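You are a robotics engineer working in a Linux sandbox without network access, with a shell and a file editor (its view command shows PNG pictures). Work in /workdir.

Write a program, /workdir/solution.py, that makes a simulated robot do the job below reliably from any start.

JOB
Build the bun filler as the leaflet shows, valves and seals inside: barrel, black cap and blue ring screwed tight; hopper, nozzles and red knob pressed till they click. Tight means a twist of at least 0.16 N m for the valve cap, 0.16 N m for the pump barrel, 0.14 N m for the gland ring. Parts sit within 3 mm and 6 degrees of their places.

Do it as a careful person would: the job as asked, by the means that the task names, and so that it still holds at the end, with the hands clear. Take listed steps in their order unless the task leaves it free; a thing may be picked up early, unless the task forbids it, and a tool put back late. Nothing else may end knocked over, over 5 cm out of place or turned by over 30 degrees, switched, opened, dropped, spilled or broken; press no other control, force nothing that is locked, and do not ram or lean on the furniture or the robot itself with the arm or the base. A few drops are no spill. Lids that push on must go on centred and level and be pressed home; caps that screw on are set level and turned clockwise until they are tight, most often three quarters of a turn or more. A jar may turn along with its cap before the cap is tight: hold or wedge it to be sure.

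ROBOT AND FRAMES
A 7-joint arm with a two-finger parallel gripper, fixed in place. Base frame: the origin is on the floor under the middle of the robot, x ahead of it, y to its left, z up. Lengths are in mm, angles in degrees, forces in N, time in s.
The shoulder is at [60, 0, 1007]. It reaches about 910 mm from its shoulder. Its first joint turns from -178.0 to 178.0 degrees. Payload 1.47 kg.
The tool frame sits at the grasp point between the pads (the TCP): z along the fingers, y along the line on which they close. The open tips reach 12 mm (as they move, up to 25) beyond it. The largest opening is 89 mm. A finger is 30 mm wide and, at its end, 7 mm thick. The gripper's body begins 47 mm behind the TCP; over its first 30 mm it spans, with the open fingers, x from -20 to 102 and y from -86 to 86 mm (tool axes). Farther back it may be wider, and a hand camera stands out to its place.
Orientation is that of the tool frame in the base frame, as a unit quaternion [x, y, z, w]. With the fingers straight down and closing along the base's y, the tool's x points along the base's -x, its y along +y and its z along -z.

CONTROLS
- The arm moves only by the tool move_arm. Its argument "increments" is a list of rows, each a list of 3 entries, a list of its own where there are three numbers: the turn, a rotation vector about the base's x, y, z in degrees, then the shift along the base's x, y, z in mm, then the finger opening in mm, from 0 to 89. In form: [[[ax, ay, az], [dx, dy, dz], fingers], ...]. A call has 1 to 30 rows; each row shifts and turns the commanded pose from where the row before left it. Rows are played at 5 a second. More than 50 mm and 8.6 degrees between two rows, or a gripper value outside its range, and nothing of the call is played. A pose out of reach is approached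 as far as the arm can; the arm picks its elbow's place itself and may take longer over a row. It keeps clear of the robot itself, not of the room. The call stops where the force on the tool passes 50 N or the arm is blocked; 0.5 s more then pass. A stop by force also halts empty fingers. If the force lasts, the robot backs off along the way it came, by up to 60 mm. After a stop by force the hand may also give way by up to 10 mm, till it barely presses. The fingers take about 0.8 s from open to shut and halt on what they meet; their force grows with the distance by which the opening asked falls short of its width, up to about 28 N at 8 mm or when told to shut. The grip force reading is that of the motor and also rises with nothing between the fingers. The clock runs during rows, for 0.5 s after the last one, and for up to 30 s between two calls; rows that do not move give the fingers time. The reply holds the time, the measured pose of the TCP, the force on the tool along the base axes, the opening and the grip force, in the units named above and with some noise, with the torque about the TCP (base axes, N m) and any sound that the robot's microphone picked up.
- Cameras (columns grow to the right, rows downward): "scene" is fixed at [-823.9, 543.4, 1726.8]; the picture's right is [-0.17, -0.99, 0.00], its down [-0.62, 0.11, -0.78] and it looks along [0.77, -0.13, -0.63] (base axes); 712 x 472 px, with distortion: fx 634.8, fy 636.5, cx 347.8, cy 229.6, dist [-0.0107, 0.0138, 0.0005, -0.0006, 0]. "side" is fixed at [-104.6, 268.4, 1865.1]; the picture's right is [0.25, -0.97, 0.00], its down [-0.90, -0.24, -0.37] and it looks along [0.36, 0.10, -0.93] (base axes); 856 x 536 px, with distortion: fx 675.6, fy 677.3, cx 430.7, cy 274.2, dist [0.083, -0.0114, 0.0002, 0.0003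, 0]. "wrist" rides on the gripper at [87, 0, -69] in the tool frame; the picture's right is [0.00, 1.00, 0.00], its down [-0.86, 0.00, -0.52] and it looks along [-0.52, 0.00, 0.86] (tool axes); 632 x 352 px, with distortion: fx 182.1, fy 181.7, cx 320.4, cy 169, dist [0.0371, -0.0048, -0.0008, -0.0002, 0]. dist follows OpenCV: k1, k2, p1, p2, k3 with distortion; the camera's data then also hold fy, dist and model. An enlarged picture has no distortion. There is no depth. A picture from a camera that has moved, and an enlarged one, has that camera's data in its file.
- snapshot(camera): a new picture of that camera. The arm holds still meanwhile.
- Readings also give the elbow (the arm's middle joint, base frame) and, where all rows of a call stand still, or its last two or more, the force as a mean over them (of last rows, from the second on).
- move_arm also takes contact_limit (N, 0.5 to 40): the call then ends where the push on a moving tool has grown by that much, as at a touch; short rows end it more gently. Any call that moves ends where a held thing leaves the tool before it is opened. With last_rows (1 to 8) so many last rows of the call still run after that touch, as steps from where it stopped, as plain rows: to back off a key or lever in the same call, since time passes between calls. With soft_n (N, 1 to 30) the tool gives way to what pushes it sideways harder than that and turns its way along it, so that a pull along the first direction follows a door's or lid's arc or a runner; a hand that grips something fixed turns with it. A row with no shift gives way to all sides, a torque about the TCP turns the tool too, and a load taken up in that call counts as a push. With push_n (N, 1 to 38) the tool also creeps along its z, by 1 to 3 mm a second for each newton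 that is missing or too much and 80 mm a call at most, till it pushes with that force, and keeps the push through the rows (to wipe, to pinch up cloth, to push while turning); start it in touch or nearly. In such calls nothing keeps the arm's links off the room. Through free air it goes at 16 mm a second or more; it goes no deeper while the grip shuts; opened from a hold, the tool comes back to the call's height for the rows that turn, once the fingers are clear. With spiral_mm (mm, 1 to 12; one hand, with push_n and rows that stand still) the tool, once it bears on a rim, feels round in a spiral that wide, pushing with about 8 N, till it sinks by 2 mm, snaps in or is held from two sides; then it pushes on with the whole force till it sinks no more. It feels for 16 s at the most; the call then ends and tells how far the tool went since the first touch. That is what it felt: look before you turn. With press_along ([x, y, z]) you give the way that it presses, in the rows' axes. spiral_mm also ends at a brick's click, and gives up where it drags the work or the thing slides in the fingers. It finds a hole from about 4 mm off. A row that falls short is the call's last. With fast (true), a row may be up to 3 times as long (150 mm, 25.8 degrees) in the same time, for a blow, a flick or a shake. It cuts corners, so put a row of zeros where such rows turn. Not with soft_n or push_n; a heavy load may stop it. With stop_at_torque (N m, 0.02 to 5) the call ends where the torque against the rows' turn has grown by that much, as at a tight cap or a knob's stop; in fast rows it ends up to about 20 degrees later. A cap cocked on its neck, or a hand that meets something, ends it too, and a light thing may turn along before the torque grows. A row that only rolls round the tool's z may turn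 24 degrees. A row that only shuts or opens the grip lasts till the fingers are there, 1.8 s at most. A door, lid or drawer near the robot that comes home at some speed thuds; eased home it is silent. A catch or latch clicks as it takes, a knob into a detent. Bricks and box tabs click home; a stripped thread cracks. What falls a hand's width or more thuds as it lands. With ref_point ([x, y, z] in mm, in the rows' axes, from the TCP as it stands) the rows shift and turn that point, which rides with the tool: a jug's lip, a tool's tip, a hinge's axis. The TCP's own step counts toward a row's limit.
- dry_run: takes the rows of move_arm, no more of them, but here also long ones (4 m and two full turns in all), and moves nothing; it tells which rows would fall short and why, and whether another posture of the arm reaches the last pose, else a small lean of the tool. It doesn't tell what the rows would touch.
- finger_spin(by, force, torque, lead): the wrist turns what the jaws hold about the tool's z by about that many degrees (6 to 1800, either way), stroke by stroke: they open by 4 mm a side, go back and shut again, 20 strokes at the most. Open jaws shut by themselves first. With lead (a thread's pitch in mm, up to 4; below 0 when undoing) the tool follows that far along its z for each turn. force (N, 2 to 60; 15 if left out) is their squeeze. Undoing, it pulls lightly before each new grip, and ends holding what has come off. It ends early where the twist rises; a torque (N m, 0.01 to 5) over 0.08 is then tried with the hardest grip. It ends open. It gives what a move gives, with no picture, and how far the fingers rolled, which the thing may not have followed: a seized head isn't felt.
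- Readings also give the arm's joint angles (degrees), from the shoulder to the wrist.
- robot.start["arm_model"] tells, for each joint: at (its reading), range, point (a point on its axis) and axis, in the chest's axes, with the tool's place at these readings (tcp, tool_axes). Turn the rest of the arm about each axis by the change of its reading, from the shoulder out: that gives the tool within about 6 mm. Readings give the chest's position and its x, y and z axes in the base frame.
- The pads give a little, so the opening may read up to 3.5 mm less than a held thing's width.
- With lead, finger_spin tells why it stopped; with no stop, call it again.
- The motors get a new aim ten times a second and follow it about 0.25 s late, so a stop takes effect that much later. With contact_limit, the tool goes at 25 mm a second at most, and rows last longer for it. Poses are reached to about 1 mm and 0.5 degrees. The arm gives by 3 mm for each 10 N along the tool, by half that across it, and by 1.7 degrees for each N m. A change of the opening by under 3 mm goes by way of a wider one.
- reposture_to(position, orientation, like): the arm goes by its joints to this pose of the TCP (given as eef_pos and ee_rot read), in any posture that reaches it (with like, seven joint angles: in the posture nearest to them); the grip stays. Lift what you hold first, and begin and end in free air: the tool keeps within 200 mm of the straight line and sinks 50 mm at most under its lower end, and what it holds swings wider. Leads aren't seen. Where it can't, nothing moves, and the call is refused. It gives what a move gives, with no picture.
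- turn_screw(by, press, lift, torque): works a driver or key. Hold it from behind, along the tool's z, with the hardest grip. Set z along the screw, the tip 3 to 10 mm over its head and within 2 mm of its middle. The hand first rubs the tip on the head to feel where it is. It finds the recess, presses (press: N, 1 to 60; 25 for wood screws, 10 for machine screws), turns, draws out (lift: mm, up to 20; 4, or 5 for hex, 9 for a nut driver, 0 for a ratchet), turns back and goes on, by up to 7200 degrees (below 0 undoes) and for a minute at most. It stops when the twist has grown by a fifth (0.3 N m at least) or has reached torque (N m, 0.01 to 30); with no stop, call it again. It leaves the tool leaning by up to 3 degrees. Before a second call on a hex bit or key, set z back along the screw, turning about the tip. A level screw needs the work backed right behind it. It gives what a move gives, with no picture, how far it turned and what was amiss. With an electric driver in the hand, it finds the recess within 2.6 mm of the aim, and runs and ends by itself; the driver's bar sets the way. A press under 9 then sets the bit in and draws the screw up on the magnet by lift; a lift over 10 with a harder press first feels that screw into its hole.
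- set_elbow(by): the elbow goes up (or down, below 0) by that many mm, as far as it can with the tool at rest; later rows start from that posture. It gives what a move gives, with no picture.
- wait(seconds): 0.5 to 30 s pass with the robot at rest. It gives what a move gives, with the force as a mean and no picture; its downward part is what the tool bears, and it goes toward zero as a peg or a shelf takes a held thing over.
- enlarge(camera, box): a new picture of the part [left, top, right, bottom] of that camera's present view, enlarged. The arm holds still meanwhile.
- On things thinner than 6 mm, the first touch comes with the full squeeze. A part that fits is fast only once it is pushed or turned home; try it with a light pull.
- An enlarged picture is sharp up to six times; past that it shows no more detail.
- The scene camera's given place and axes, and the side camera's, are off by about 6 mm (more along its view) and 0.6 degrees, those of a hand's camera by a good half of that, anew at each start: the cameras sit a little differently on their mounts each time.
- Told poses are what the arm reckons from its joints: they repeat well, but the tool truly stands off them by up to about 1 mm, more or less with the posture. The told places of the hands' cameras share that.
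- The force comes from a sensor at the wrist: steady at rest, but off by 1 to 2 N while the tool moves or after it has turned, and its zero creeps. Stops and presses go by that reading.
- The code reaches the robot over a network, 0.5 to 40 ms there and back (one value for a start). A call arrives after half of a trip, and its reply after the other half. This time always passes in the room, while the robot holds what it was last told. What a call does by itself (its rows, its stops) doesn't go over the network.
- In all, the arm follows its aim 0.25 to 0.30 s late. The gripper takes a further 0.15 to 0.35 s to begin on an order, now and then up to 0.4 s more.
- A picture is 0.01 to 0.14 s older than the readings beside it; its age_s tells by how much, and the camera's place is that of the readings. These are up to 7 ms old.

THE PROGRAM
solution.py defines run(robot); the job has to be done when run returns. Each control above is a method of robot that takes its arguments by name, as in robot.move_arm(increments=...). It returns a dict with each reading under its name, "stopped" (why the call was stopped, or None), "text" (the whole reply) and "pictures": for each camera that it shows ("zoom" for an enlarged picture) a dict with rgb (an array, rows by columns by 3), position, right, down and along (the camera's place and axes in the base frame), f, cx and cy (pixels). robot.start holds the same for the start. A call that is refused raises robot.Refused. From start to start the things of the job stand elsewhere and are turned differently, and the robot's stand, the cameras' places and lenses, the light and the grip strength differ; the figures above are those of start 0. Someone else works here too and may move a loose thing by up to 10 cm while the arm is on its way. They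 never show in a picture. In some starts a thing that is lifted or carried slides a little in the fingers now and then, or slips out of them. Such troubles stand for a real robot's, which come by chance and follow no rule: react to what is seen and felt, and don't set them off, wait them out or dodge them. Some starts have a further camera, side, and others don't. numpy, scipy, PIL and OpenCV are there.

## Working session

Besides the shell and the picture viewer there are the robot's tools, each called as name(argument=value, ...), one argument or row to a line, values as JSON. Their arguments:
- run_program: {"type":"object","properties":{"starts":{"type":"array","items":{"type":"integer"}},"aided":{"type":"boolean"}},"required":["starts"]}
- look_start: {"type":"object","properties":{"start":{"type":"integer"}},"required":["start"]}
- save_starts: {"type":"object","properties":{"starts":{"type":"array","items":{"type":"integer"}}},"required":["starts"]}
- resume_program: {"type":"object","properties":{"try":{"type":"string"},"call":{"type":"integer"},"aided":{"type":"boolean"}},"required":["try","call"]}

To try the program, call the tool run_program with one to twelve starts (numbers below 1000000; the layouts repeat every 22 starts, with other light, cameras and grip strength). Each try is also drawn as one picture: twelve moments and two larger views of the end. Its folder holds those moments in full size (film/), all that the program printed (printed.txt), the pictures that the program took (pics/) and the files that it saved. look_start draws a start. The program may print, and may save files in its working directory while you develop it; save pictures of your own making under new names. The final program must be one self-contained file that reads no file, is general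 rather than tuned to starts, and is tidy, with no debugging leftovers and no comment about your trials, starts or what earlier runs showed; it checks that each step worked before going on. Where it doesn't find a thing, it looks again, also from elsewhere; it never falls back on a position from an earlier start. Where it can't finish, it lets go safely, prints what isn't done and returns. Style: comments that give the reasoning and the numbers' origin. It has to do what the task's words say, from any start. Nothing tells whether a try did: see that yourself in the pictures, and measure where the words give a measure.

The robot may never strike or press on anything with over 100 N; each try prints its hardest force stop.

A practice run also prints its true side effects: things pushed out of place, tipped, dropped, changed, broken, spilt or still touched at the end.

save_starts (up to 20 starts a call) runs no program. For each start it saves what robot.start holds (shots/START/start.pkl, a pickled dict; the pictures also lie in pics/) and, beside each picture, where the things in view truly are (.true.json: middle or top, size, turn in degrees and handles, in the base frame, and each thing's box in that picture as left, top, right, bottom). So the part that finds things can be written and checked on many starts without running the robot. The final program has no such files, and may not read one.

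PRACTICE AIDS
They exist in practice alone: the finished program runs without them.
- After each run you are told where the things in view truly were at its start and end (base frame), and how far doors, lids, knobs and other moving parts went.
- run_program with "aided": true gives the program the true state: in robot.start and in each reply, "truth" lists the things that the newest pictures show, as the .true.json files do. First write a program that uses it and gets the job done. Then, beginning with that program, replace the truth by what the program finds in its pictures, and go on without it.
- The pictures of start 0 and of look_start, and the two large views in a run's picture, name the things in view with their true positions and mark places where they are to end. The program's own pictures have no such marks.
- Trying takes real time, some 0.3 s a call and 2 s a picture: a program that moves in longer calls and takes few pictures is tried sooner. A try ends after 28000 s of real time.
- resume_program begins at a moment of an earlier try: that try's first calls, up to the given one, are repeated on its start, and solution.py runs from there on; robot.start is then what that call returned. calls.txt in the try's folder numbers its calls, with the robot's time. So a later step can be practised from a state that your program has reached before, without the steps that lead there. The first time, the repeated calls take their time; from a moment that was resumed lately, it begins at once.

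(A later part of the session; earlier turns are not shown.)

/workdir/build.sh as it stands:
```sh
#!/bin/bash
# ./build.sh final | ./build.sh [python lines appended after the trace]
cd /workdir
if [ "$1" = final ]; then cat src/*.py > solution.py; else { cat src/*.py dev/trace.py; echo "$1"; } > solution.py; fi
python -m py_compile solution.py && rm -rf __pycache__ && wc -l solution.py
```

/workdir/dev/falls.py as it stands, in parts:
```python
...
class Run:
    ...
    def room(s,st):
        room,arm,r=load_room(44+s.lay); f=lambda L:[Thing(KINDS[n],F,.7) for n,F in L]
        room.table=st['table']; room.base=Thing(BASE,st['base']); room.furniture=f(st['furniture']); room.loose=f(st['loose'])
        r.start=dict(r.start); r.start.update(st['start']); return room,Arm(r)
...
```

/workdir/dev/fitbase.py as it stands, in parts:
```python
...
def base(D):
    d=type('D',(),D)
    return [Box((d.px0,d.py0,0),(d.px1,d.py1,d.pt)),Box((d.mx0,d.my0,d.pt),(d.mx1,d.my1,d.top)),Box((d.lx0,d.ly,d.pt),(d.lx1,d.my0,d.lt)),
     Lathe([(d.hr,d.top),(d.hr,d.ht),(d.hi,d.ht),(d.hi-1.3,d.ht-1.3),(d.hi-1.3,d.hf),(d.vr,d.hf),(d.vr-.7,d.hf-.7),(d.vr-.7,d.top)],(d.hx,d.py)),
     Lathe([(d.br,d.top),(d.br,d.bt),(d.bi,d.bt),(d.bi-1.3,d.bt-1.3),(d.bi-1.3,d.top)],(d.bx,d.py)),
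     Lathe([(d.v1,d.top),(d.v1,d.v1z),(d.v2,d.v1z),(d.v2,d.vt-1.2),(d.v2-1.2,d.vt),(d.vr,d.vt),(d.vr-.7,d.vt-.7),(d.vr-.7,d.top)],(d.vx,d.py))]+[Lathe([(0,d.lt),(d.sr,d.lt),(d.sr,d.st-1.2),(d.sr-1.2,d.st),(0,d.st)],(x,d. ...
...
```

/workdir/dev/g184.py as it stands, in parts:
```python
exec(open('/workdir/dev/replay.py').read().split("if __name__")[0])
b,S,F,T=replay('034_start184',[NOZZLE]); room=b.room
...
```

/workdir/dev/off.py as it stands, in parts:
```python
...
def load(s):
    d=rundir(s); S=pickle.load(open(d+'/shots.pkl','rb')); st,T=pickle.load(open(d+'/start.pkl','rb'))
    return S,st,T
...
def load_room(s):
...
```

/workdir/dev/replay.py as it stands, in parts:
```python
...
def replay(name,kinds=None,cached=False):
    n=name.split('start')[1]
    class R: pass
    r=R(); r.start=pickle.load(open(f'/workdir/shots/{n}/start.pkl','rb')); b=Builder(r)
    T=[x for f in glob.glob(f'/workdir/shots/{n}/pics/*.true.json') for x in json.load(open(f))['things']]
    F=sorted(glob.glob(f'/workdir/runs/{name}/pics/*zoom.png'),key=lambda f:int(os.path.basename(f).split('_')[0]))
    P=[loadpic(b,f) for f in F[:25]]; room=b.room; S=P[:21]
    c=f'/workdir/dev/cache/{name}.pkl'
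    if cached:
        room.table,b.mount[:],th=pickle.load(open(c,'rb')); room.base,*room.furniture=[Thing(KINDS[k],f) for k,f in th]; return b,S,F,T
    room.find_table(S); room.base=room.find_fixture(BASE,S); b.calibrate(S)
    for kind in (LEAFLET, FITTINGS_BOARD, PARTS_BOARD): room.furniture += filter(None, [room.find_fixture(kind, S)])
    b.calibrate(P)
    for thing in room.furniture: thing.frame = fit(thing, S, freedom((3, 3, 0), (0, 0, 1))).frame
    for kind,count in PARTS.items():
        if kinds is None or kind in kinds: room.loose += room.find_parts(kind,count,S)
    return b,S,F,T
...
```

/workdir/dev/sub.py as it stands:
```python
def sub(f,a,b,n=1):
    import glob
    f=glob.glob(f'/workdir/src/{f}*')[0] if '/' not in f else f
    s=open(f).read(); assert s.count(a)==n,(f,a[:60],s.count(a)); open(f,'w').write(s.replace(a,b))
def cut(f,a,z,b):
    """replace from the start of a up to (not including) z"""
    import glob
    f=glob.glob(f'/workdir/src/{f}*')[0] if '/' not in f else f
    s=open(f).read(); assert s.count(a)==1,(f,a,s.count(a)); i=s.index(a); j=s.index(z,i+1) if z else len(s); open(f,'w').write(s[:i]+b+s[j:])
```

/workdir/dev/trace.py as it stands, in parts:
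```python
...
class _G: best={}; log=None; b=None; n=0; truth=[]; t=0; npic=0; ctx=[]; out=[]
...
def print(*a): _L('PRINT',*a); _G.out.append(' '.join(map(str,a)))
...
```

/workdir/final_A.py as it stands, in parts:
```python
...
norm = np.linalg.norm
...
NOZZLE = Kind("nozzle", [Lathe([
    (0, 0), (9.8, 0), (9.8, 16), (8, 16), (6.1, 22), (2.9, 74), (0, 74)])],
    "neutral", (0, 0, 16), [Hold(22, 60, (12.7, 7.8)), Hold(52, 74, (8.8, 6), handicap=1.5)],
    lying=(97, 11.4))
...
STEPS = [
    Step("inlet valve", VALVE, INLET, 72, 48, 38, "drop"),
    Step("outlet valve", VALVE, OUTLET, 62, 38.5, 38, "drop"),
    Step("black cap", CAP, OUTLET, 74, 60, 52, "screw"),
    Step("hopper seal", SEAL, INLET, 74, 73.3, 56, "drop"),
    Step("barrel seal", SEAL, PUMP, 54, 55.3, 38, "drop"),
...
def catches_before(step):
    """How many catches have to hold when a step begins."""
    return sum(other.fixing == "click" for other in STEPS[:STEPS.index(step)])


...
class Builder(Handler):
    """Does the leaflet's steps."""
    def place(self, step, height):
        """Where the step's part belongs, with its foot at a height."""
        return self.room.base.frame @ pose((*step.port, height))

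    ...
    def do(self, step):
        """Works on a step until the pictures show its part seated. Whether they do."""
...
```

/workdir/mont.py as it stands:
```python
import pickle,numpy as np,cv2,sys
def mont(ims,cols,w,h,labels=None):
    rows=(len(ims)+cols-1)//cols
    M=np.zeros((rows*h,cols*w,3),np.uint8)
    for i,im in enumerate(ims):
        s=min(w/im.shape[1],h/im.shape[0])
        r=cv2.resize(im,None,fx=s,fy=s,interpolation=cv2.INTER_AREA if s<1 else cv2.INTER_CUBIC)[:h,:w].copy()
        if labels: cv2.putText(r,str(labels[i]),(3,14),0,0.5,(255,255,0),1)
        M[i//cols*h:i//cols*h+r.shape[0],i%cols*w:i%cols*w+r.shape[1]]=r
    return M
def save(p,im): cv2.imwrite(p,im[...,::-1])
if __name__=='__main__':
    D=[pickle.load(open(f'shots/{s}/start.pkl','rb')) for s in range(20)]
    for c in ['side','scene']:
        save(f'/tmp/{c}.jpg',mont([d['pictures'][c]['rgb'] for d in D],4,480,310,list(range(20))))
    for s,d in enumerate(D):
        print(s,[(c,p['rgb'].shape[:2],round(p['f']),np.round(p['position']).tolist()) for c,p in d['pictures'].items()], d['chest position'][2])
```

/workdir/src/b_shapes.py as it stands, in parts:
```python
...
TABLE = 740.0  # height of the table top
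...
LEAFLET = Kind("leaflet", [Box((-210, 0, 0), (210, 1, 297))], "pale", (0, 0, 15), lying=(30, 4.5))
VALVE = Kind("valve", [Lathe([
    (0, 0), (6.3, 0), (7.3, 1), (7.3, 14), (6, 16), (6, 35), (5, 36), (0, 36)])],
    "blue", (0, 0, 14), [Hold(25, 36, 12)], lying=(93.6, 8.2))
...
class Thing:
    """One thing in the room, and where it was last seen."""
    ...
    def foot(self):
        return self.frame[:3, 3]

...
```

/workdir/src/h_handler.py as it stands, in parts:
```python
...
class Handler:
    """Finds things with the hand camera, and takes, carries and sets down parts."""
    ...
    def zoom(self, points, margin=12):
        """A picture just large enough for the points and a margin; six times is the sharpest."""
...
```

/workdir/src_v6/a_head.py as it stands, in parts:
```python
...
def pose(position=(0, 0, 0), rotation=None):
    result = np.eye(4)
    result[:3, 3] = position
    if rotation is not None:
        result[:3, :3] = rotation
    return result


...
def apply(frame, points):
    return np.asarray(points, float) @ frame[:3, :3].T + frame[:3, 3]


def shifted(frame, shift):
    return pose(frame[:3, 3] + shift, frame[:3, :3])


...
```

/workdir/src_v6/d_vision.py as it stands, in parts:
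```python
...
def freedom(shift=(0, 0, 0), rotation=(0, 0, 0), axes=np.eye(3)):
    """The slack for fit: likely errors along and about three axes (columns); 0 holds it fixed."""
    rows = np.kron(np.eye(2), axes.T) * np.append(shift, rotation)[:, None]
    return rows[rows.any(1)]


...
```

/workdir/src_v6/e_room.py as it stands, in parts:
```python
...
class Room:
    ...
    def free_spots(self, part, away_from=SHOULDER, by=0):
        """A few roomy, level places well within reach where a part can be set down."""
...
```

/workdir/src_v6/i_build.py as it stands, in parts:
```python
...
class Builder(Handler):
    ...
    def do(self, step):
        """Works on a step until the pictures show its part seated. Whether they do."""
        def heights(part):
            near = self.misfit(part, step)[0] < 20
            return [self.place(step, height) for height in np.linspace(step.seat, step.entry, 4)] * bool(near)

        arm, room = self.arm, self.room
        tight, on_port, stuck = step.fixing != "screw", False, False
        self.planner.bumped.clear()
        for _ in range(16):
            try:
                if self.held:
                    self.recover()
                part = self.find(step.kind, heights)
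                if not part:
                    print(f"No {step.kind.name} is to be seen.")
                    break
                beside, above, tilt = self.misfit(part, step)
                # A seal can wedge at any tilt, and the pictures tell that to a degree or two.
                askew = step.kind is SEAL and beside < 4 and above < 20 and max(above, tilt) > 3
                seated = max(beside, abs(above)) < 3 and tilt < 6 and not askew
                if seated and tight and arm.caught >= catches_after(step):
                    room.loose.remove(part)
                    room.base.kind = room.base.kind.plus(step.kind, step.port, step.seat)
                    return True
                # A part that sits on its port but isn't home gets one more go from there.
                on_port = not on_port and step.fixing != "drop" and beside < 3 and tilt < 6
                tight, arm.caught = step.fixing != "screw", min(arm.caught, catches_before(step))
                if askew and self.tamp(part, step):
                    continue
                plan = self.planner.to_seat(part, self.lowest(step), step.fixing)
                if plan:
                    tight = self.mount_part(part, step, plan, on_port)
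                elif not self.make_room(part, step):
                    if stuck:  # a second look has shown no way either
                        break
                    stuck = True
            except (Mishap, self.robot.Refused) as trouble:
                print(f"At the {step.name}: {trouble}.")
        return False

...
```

```bash
cd /workdir && python - <<'E'
exec(open('dev/sub.py').read())
sub('i_','''        tight, on_port, stuck = step.fixing != "screw", False, False
''','''        tight, on_port, stuck = step.fixing != "screw", False, 0
''')
sub('i_','''                    if stuck:  # a second look has shown no way either
                        break
                    stuck = True
''','''                    part.misses, stuck = part.misses + 1, stuck + 1
                    if stuck == 4:  # neither a second look nor a new search has shown a way
                        break
''')
sub('i_','''                # A part that sits on its port but isn't home gets one more go from there.
''','''                if beside < 20:  # while this one is on the port, no other may be fetched
                    part.misses = 0
                # A part that sits on its port but isn't home gets one more go from there.
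''')
s=open('dev/replay.py').read()
s=s.replace("    for thing in room.furniture: thing.frame = fit(thing, S, freedom((3, 3, 0), (0, 0, 1))).frame\n","""    for thing in 2*room.furniture: thing.frame = max((fit(Thing(thing.kind,shifted(thing.frame,(x,y,0))), S, freedom((3, 3, 0), (0, 0, 1)),blur=3) for x,y in product((0,-7,7),repeat=2)),key=lambda s:s.score).frame\n""")
open('dev/replay.py','w').write(s)
E
time python dev/g184.py
cat > /tmp/tail.py <<'E'
LAST=2; MAXREAL=2400
_know=Handler.get_to_know_room; _ins=Handler.inspect; _fit1=fit
def _k(s):
    _know(s); r=s.room; real=[t for t in r.loose if t.kind is VALVE]
    leaf=[t for t in r.furniture if t.kind is LEAFLET][0]
    a=Thing(VALVE,pose([*apply(leaf.frame,[100,0,10])[:2],TABLE]),.6); b=Thing(VALVE,pose(r.free_spots(real[0])[0]),.6)
    _G.fake=[a,b] if r.base.foot[1]<400 else [b,a]
    r.loose=_G.fake[:1]+[t for t in r.loose if t is not real[0]]
Handler.get_to_know_room=_k
Handler.inspect=lambda s,part,*a: part in _G.fake or _ins(s,part,*a)
def fit(thing,*a,**k):
    return Thing(thing.kind,thing.frame,.6) if thing in getattr(_G,'fake',()) else _fit1(thing,*a,**k)
E
./build.sh "$(cat /tmp/tail.py)"
```

```text
[(array([564., 172., 776.]), np.float64(0.56)), (array([448.,  31., 782.]), np.float64(0.47))]
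survey [564. 172. 776.] [-0.01  0.    1.  ] 0.56 -1.3
survey [448.  31. 782.] [-0.01  0.02  1.  ] 0.47 -3.2
survey [208. -25. 746.] [ 0.01 -0.99 -0.13] 0.41 -1.5
survey [209.  40. 748.] [ 0.07 -1.   -0.07] 0.39 -0.7
survey [ 290. -260.  745.] [ 0.71 -0.69 -0.13] 0.34 -3.0
survey [267. 108. 759.] [-0.75  0.07 -0.65] 0.33 -7.8
aim [679. 125. 745.] in leaflet frame [167.   5.   3.]
 wide 0.24 close 0.26 [718.  88. 767.] [ 0.82 -0.09  0.57] clear -1.7 leaflet y 37.3
aim [680. 133. 743.] in leaflet frame [159.   8.   3.]
 wide 0.23 close 0.19 [710.  83. 775.] [ 0.57 -0.27  0.78] clear -0.5 leaflet y 17.1
2397 solution.py
real	1m16.027s
user	1m15.204s
sys	0m0.753s
```

View /tmp/m.jpg

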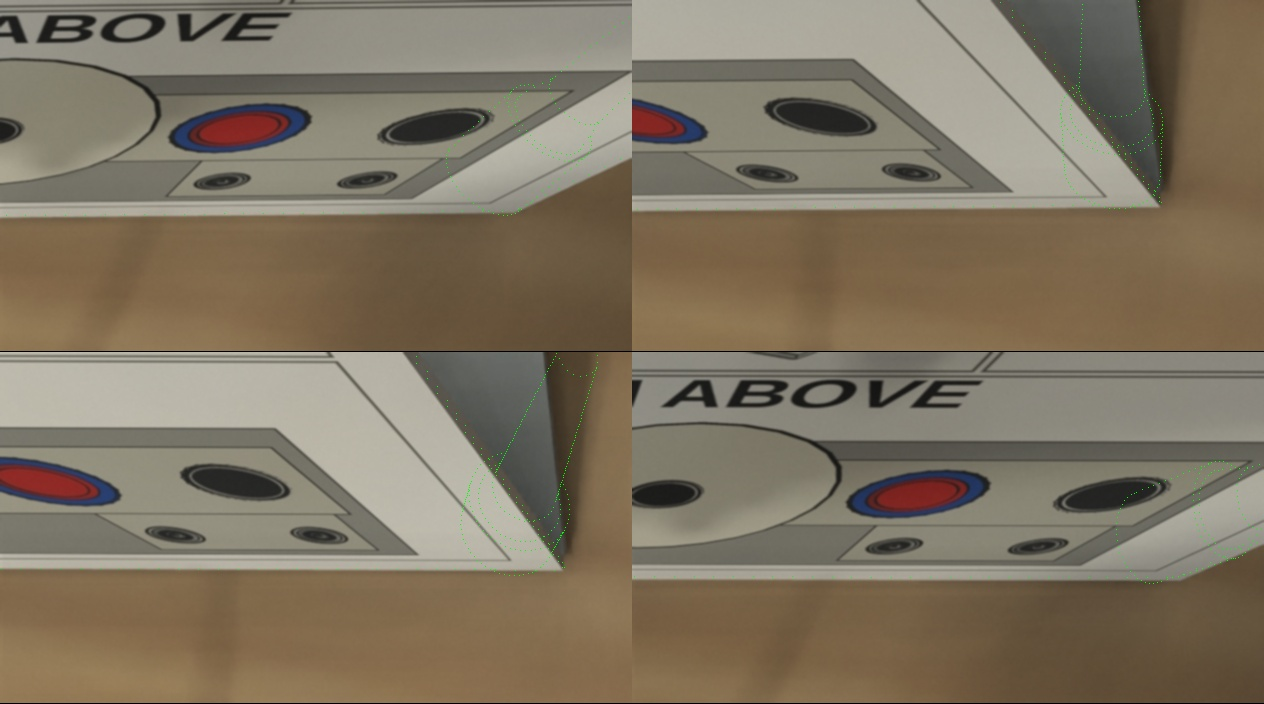

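run_program(
  starts=[184,181],
  aided=true,
)

```text
start 184: the program ran to its end; ended at 310 s after 275 calls; force stops 0; side effects: none; picture: runs/038_start184/film.png
truly, at the start (base frame, mm): bun filler base middle [394.0, 309.0, 776.0], turned -139.0 degrees; poppet valve middle [355.0, -194.0, 758.0], turned -175.0 degrees; sealing ring middle [305.0, 636.0, 758.0], turned -87.0 degrees; poppet valve middle [526.0, 14.0, 766.0], turned 132.0 degrees; sealing ring middle [308.0, 556.0, 758.0], turned -87.0 degrees; pump piston middle [487.0, -5.0, 810.0], turned -90.0 degrees; hopper lid middle [472.0, 562.0, 764.0], turned -62.0 degrees; filling nozzle middle [564.0, 170.0, 777.0], turned 73.0 degrees; filling nozzle middle [447.0, 30.0, 785.0], turned -115.0 degrees; valve cap middle [416.0, -89.0, 763.0], turned 5.0 degrees; pump barrel middle [248.0, 101.0, 785.0], turned 93.0 degrees; gland ring middle [452.0, 139.0, 754.0], turned 15.0 degrees; plunger knob middle [648.0, 6.0, 753.0], turned 25.0 degrees; custard hopper middle [459.0, 726.0, 803.0], turned -113.0 degrees; grey fittings board middle [407.0, 5.0, 749.0], turned -90.0 degrees
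truly, at the end (base frame, mm): bun filler base middle [394.0, 309.0, 776.0], turned -139.0 degrees; poppet valve middle [341.0, 240.0, 796.0], turned -104.0 degrees; sealing ring middle [305.0, 636.0, 758.0], turned -87.0 degrees; poppet valve middle [455.0, 340.0, 796.0], turned 167.0 degrees; sealing ring middle [308.0, 556.0, 758.0], turned -87.0 degrees; pump piston middle [487.0, -5.0, 810.0], turned -90.0 degrees; hopper lid middle [472.0, 562.0, 764.0], turned -62.0 degrees; filling nozzle middle [564.0, 170.0, 777.0], turned 73.0 degrees; filling nozzle middle [447.0, 30.0, 785.0], turned -115.0 degrees; valve cap middle [416.0, -89.0, 763.0], turned 5.0 degrees; pump barrel middle [248.0, 101.0, 785.0], turned 93.0 degrees; gland ring middle [452.0, 139.0, 754.0], turned 15.0 degrees; plunger knob middle [648.0, 6.0, 753.0], turned 25.0 degrees; custard hopper middle [459.0, 726.0, 803.0], turned -113.0 degrees; bun filler leaflet middle [731.0, 306.0, 873.0], turned -78.0 degrees; grey parts board middle [406.0, 615.0, 749.0], turned -87.0 degrees
3 lines; The bun filler is built.

start 181: the program ran to its end; ended at 304 s after 268 calls; force stops 0; side effects: none; picture: runs/038_start181/film.png
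truly, at the start (base frame, mm): bun filler base middle [411.0, 477.0, 776.0], turned 11.0 degrees; poppet valve middle [692.0, 116.0, 758.0], turned 94.0 degrees; sealing ring middle [112.0, 604.0, 758.0], turned -43.0 degrees; poppet valve middle [340.0, 283.0, 758.0], turned -29.0 degrees; sealing ring middle [170.0, 549.0, 758.0], turned -43.0 degrees; pump piston middle [678.0, 332.0, 810.0], turned -46.0 degrees; hopper lid middle [56.0, 707.0, 763.0], turned -33.0 degrees; filling nozzle middle [612.0, 166.0, 785.0], turned -115.0 degrees; filling nozzle middle [703.0, 218.0, 785.0], turned -94.0 degrees; valve cap middle [762.0, 252.0, 763.0], turned -101.0 degrees; pump barrel middle [397.0, 237.0, 785.0], turned 92.0 degrees; gland ring middle [651.0, 391.0, 756.0], turned -63.0 degrees; plunger knob middle [516.0, 128.0, 753.0], turned -38.0 degrees; custard hopper middle [181.0, 806.0, 803.0], turned 123.0 degrees; grey fittings board middle [614.0, 283.0, 749.0], turned -46.0 degrees
truly, at the end (base frame, mm): bun filler base middle [411.0, 477.0, 776.0], turned 11.0 degrees; poppet valve middle [342.0, 481.0, 796.0], turned 137.0 degrees; sealing ring middle [112.0, 604.0, 758.0], turned -43.0 degrees; poppet valve middle [492.0, 511.0, 796.0], turned 25.0 degrees; sealing ring middle [170.0, 549.0, 758.0], turned -43.0 degrees; pump piston middle [678.0, 332.0, 810.0], turned -46.0 degrees; hopper lid middle [56.0, 707.0, 763.0], turned -33.0 degrees; filling nozzle middle [612.0, 166.0, 785.0], turned -115.0 degrees; filling nozzle middle [703.0, 218.0, 785.0], turned -94.0 degrees; valve cap middle [762.0, 252.0, 763.0], turned -101.0 degrees; pump barrel middle [397.0, 237.0, 785.0], turned 92.0 degrees; gland ring middle [651.0, 391.0, 756.0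], turned -63.0 degrees; plunger knob middle [516.0, 128.0, 753.0], turned -38.0 degrees; custard hopper middle [181.0, 806.0, 803.0], turned 123.0 degrees; grey fittings board middle [614.0, 283.0, 749.0], turned -46.0 degrees
3 lines; The bun filler is built.
```

```bash
cd /workdir && for r in runs/035_start184 runs/035_start181; do echo == $r; grep -E "PRINT|STEP|DONE|CRASH|END|find_parts \('valve|shove" $r/log.txt | cut -c1-190; done; ./build.sh final
```

```text
== runs/035_start184
== runs/035_start181
2177 solution.pygrep: runs/035_start184/log.txt: No such file or directory
grep: runs/035_start181/log.txt: No such file or directory
```

```bash
cd /workdir && for r in runs/038_start184 runs/038_start181; do echo == $r; grep -E "PRINT|STEP|DONE|CRASH|END|find_parts \('valve|shove" $r/log.txt | cut -c1-190; done
python - <<'E'
from mont import *
import glob,json
# the seal checks of the two runs whose end report leaves a seal out
def near(run,X,n):
    F=sorted(glob.glob(f'runs/{run}/pics/*zoom.png'),key=lambda f:int(f.split('/')[-1].split('_')[0])); out=[]
    for f in F:
        d=json.load(open(f[:-4]+'.json')); q=np.array([d['right'],d['down'],d['along']])@(np.array(X)-d['position'])
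        u,v=q[:2]/q[2]*d['f']+[d['cx'],d['cy']]; im=cv2.imread(f); h,w=im.shape[:2]
        if q[2]>0 and abs(u-w/2)<40 and abs(v-h/2)<40 and d['f']>800: out.append(f)
    return out
F=near('034_start186',(392,412,799),0); G=near('033_start173',(495,391,781),0)
print(F,G)
F=F[-4:]+G[-4:]
save('/tmp/m.jpg',mont([cv2.imread(f)[...,::-1] for f in F],4,420,250,[f[13:17]+' '+f.split('/')[-1][:3] for f in F]))
E
```

```text
== runs/038_start184
  77   79.7  > find_parts ('valve', [([356.0, -194.0, 757.0], 2, 0.69), ([527.0, 15.0, 764.0], 1, 0.56)]) cpu 1.4
  77   79.7 ==== STEP 0 inlet valve
  86  125.7 PRINT At the inlet valve: the fingers didn't close on the valve.
  97  142.0 PRINT At the inlet valve: the fingers didn't close on the valve.
 155  199.9   DONE 0 [0.7, 0.5, 0.7]
 155  199.9 ==== STEP 1 outlet valve
 218  242.2  > find_parts ('valve', [([356.0, -194.0, 758.0], 4, 0.38)]) cpu 6.5
 272  305.8   DONE 1 [0.4, 1.7, 2.7]
 275  310.5 PRINT The bun filler is built.
 275  310.5 END real 378 cpu 91 rss 374
== runs/038_start181
  77   85.1  > find_parts ('valve', [([340.0, 283.0, 758.0], 1, 0.74), ([691.0, 116.0, 758.0], 1, 0.68)]) cpu 1.7
  77   85.1 ==== STEP 0 inlet valve
  87  133.7 PRINT At the inlet valve: the fingers didn't close on the valve.
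  98  149.6 PRINT At the inlet valve: the fingers didn't close on the valve.
 150  201.9   DONE 0 [0.2, -0.1, 0.1]
 150  201.9 ==== STEP 1 outlet valve
 213  245.1  > find_parts ('valve', [([340.0, 283.0, 758.0], 0, 0.74)]) cpu 1.6
 265  299.1   DONE 1 [0.3, -0.3, 2.2]
 268  303.7 PRINT The bun filler is built.
 268  303.7 END real 356 cpu 75 rss 370
['runs/034_start186/pics/175_zoom.png', 'runs/034_start186/pics/180_zoom.png', 'runs/034_start186/pics/330_zoom.png', 'runs/034_start186/pics/334_zoom.png'] ['runs/033_start173/pics/343_zoom.png', 'runs/033_start173/pics/347_zoom.png', 'runs/033_start173/pics/521_zoom.png']
```

View /tmp/m.jpg

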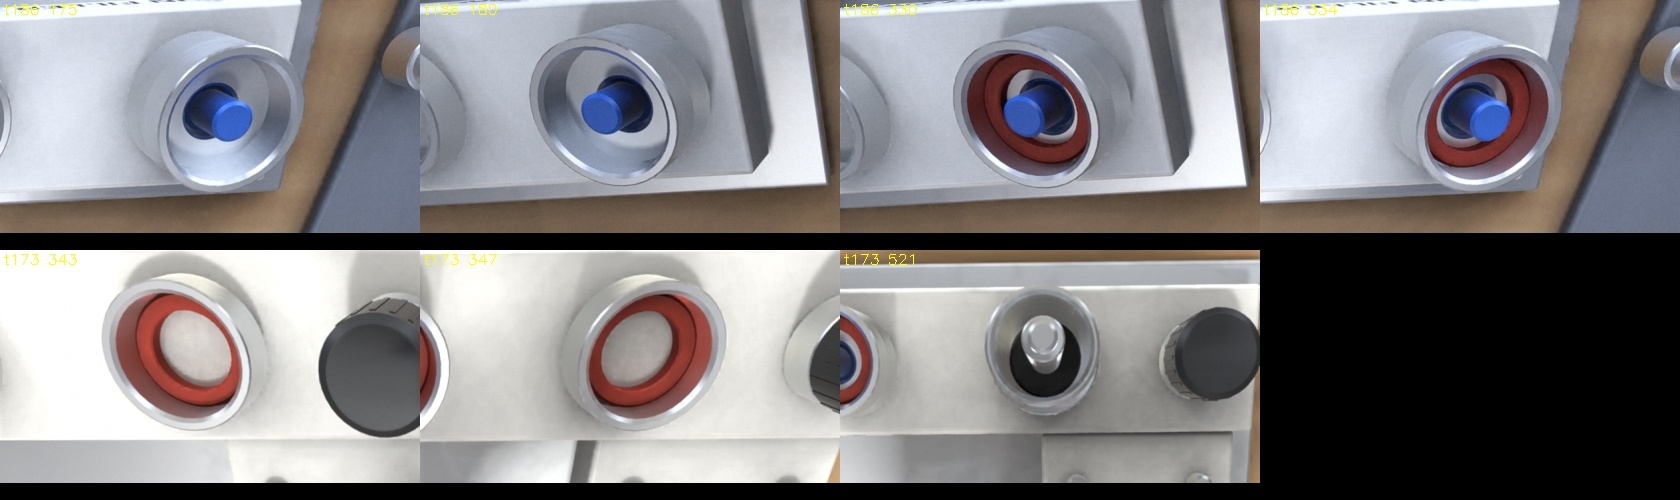

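```bash
cd /workdir && cat > /tmp/t.py <<'E'
exec(open('/workdir/dev/off.py').read())
for real_reachable in (True,False):
    room,arm,r=load_room(52); b=Builder(r); b.room=b.planner.room=room; step=STEPS[11]; b.arm.caught=catches_before(step)
    real=[t for t in room.loose if t.kind is NOZZLE][0]; ghost=Thing(NOZZLE,pose((680,120,740))); room.loose=[ghost]; ev=[]
    b.inspect=lambda p,f=():True; b.survey=lambda a:ev.append('survey')
    room.find_parts=lambda k,n,p,g=(),**w:[] if any(norm(t.foot-real.foot)<1 for t in room.loose) else [Thing(NOZZLE,real.frame)]
    b.planner.to_seat=lambda p,*a:real_reachable and p is not ghost
    b.make_room=lambda p,s:ev.append('stuck at '+('ghost' if p is ghost else 'real'))
    def mount(p,s,*a): ev.append('mount'); p.frame=b.place(s,s.seat); b.arm.caught+=1; return True
    b.mount_part=mount
    print(b.do(step),ev)
E
python /tmp/t.py; ./build.sh final; awk 'length>110' solution.py | wc -l; cp solution.py final_B.py; diff final_A.py final_B.py; python -m pyflakes solution.py 2>&1 | head
```

```text
True ['stuck at ghost', 'stuck at ghost', 'survey', 'mount']
False ['stuck at ghost', 'stuck at ghost', 'survey', 'stuck at real', 'stuck at real']
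2177 solution.py
0
336a337
>         self.misses = 0  # how many times in a row the hand has tried for it without getting hold
1674,1675c1675,1680
<         for thing in room.furniture:
<             thing.frame = fit(thing, pictures, freedom((3, 3, 0), (0, 0, 1))).frame
---
>         # The leaflet's printed border runs 5 mm inside its edge and can catch a fit, so each
>         # starts from all round.
>         for thing in 2 * room.furniture:
>             guesses = [shifted(thing.frame, (x, y, 0)) for x, y in product((0, -7, 7), repeat=2)]
>             thing.frame = max((fit(Thing(thing.kind, guess), pictures, freedom((3, 3, 0), (0, 0, 1)), blur=3)
>                                for guess in guesses), key=lambda seen: seen.score).frame
1747c1752,1756
<         """Where a part of a kind may be: where it was, near there, and anywhere on the table."""
---
>         """Where a part of a kind may be: where it was, near there, and anywhere on the table.
> 
>         What the hand has twice tried for in vain may be a chance match of edges. It is passed
>         over, and can only be found anew once a whole survey has shown no other.
>         """
1749c1758,1759
<         for part in [thing for thing in room.loose if thing.kind is kind][:1]:
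---
>         doubted = [thing for thing in room.loose if thing.kind is kind and thing.misses >= 2]
>         for part in [thing for thing in room.loose if thing.kind is kind and thing not in doubted][:1]:
1761a1772
>             room.loose = [thing for thing in room.loose if thing not in doubted]
1777a1789
>         part.misses += 1
1793a1806
>         part.misses = 0
2106c2119
<         tight, on_port, stuck = step.fixing != "screw", False, False
---
>         tight, on_port, stuck = step.fixing != "screw", False, 0
2123a2137,2138
>                 if beside < 20:  # while this one is on the port, no other may be fetched
>                     part.misses = 0
2133c2148,2149
<                     if stuck:  # a second look has shown no way either
---
>                     part.misses, stuck = part.misses + 1, stuck + 1
>                     if stuck == 4:  # neither a second look nor a new search has shown a way
2135d2150
<                     stuck = True
python3.13: No module named pyflakes
```

```bash
cd /workdir && python - <<'E'
exec(open('dev/sub.py').read())
sub('h_','''        # The leaflet's printed border runs 5 mm inside its edge and can catch a fit, so each
        # starts from all round.
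''','''        # Lines next to an edge, like the leaflet's printed border 5 mm inside it, can catch a
        # fit. So each thing is fitted twice over, from guesses all round.
''')
E
./build.sh final; cp solution.py final_B.py; grep -nE "#.*\b(start|starts|run|runs|trial|try)\b" solution.py
```

```text
2177 solution.py
117:            # A cone's outline runs where its tangent plane passes through the eye.
1554:        # Stopped from full speed the hand would run on a little, so the last rows grow shorter.
```

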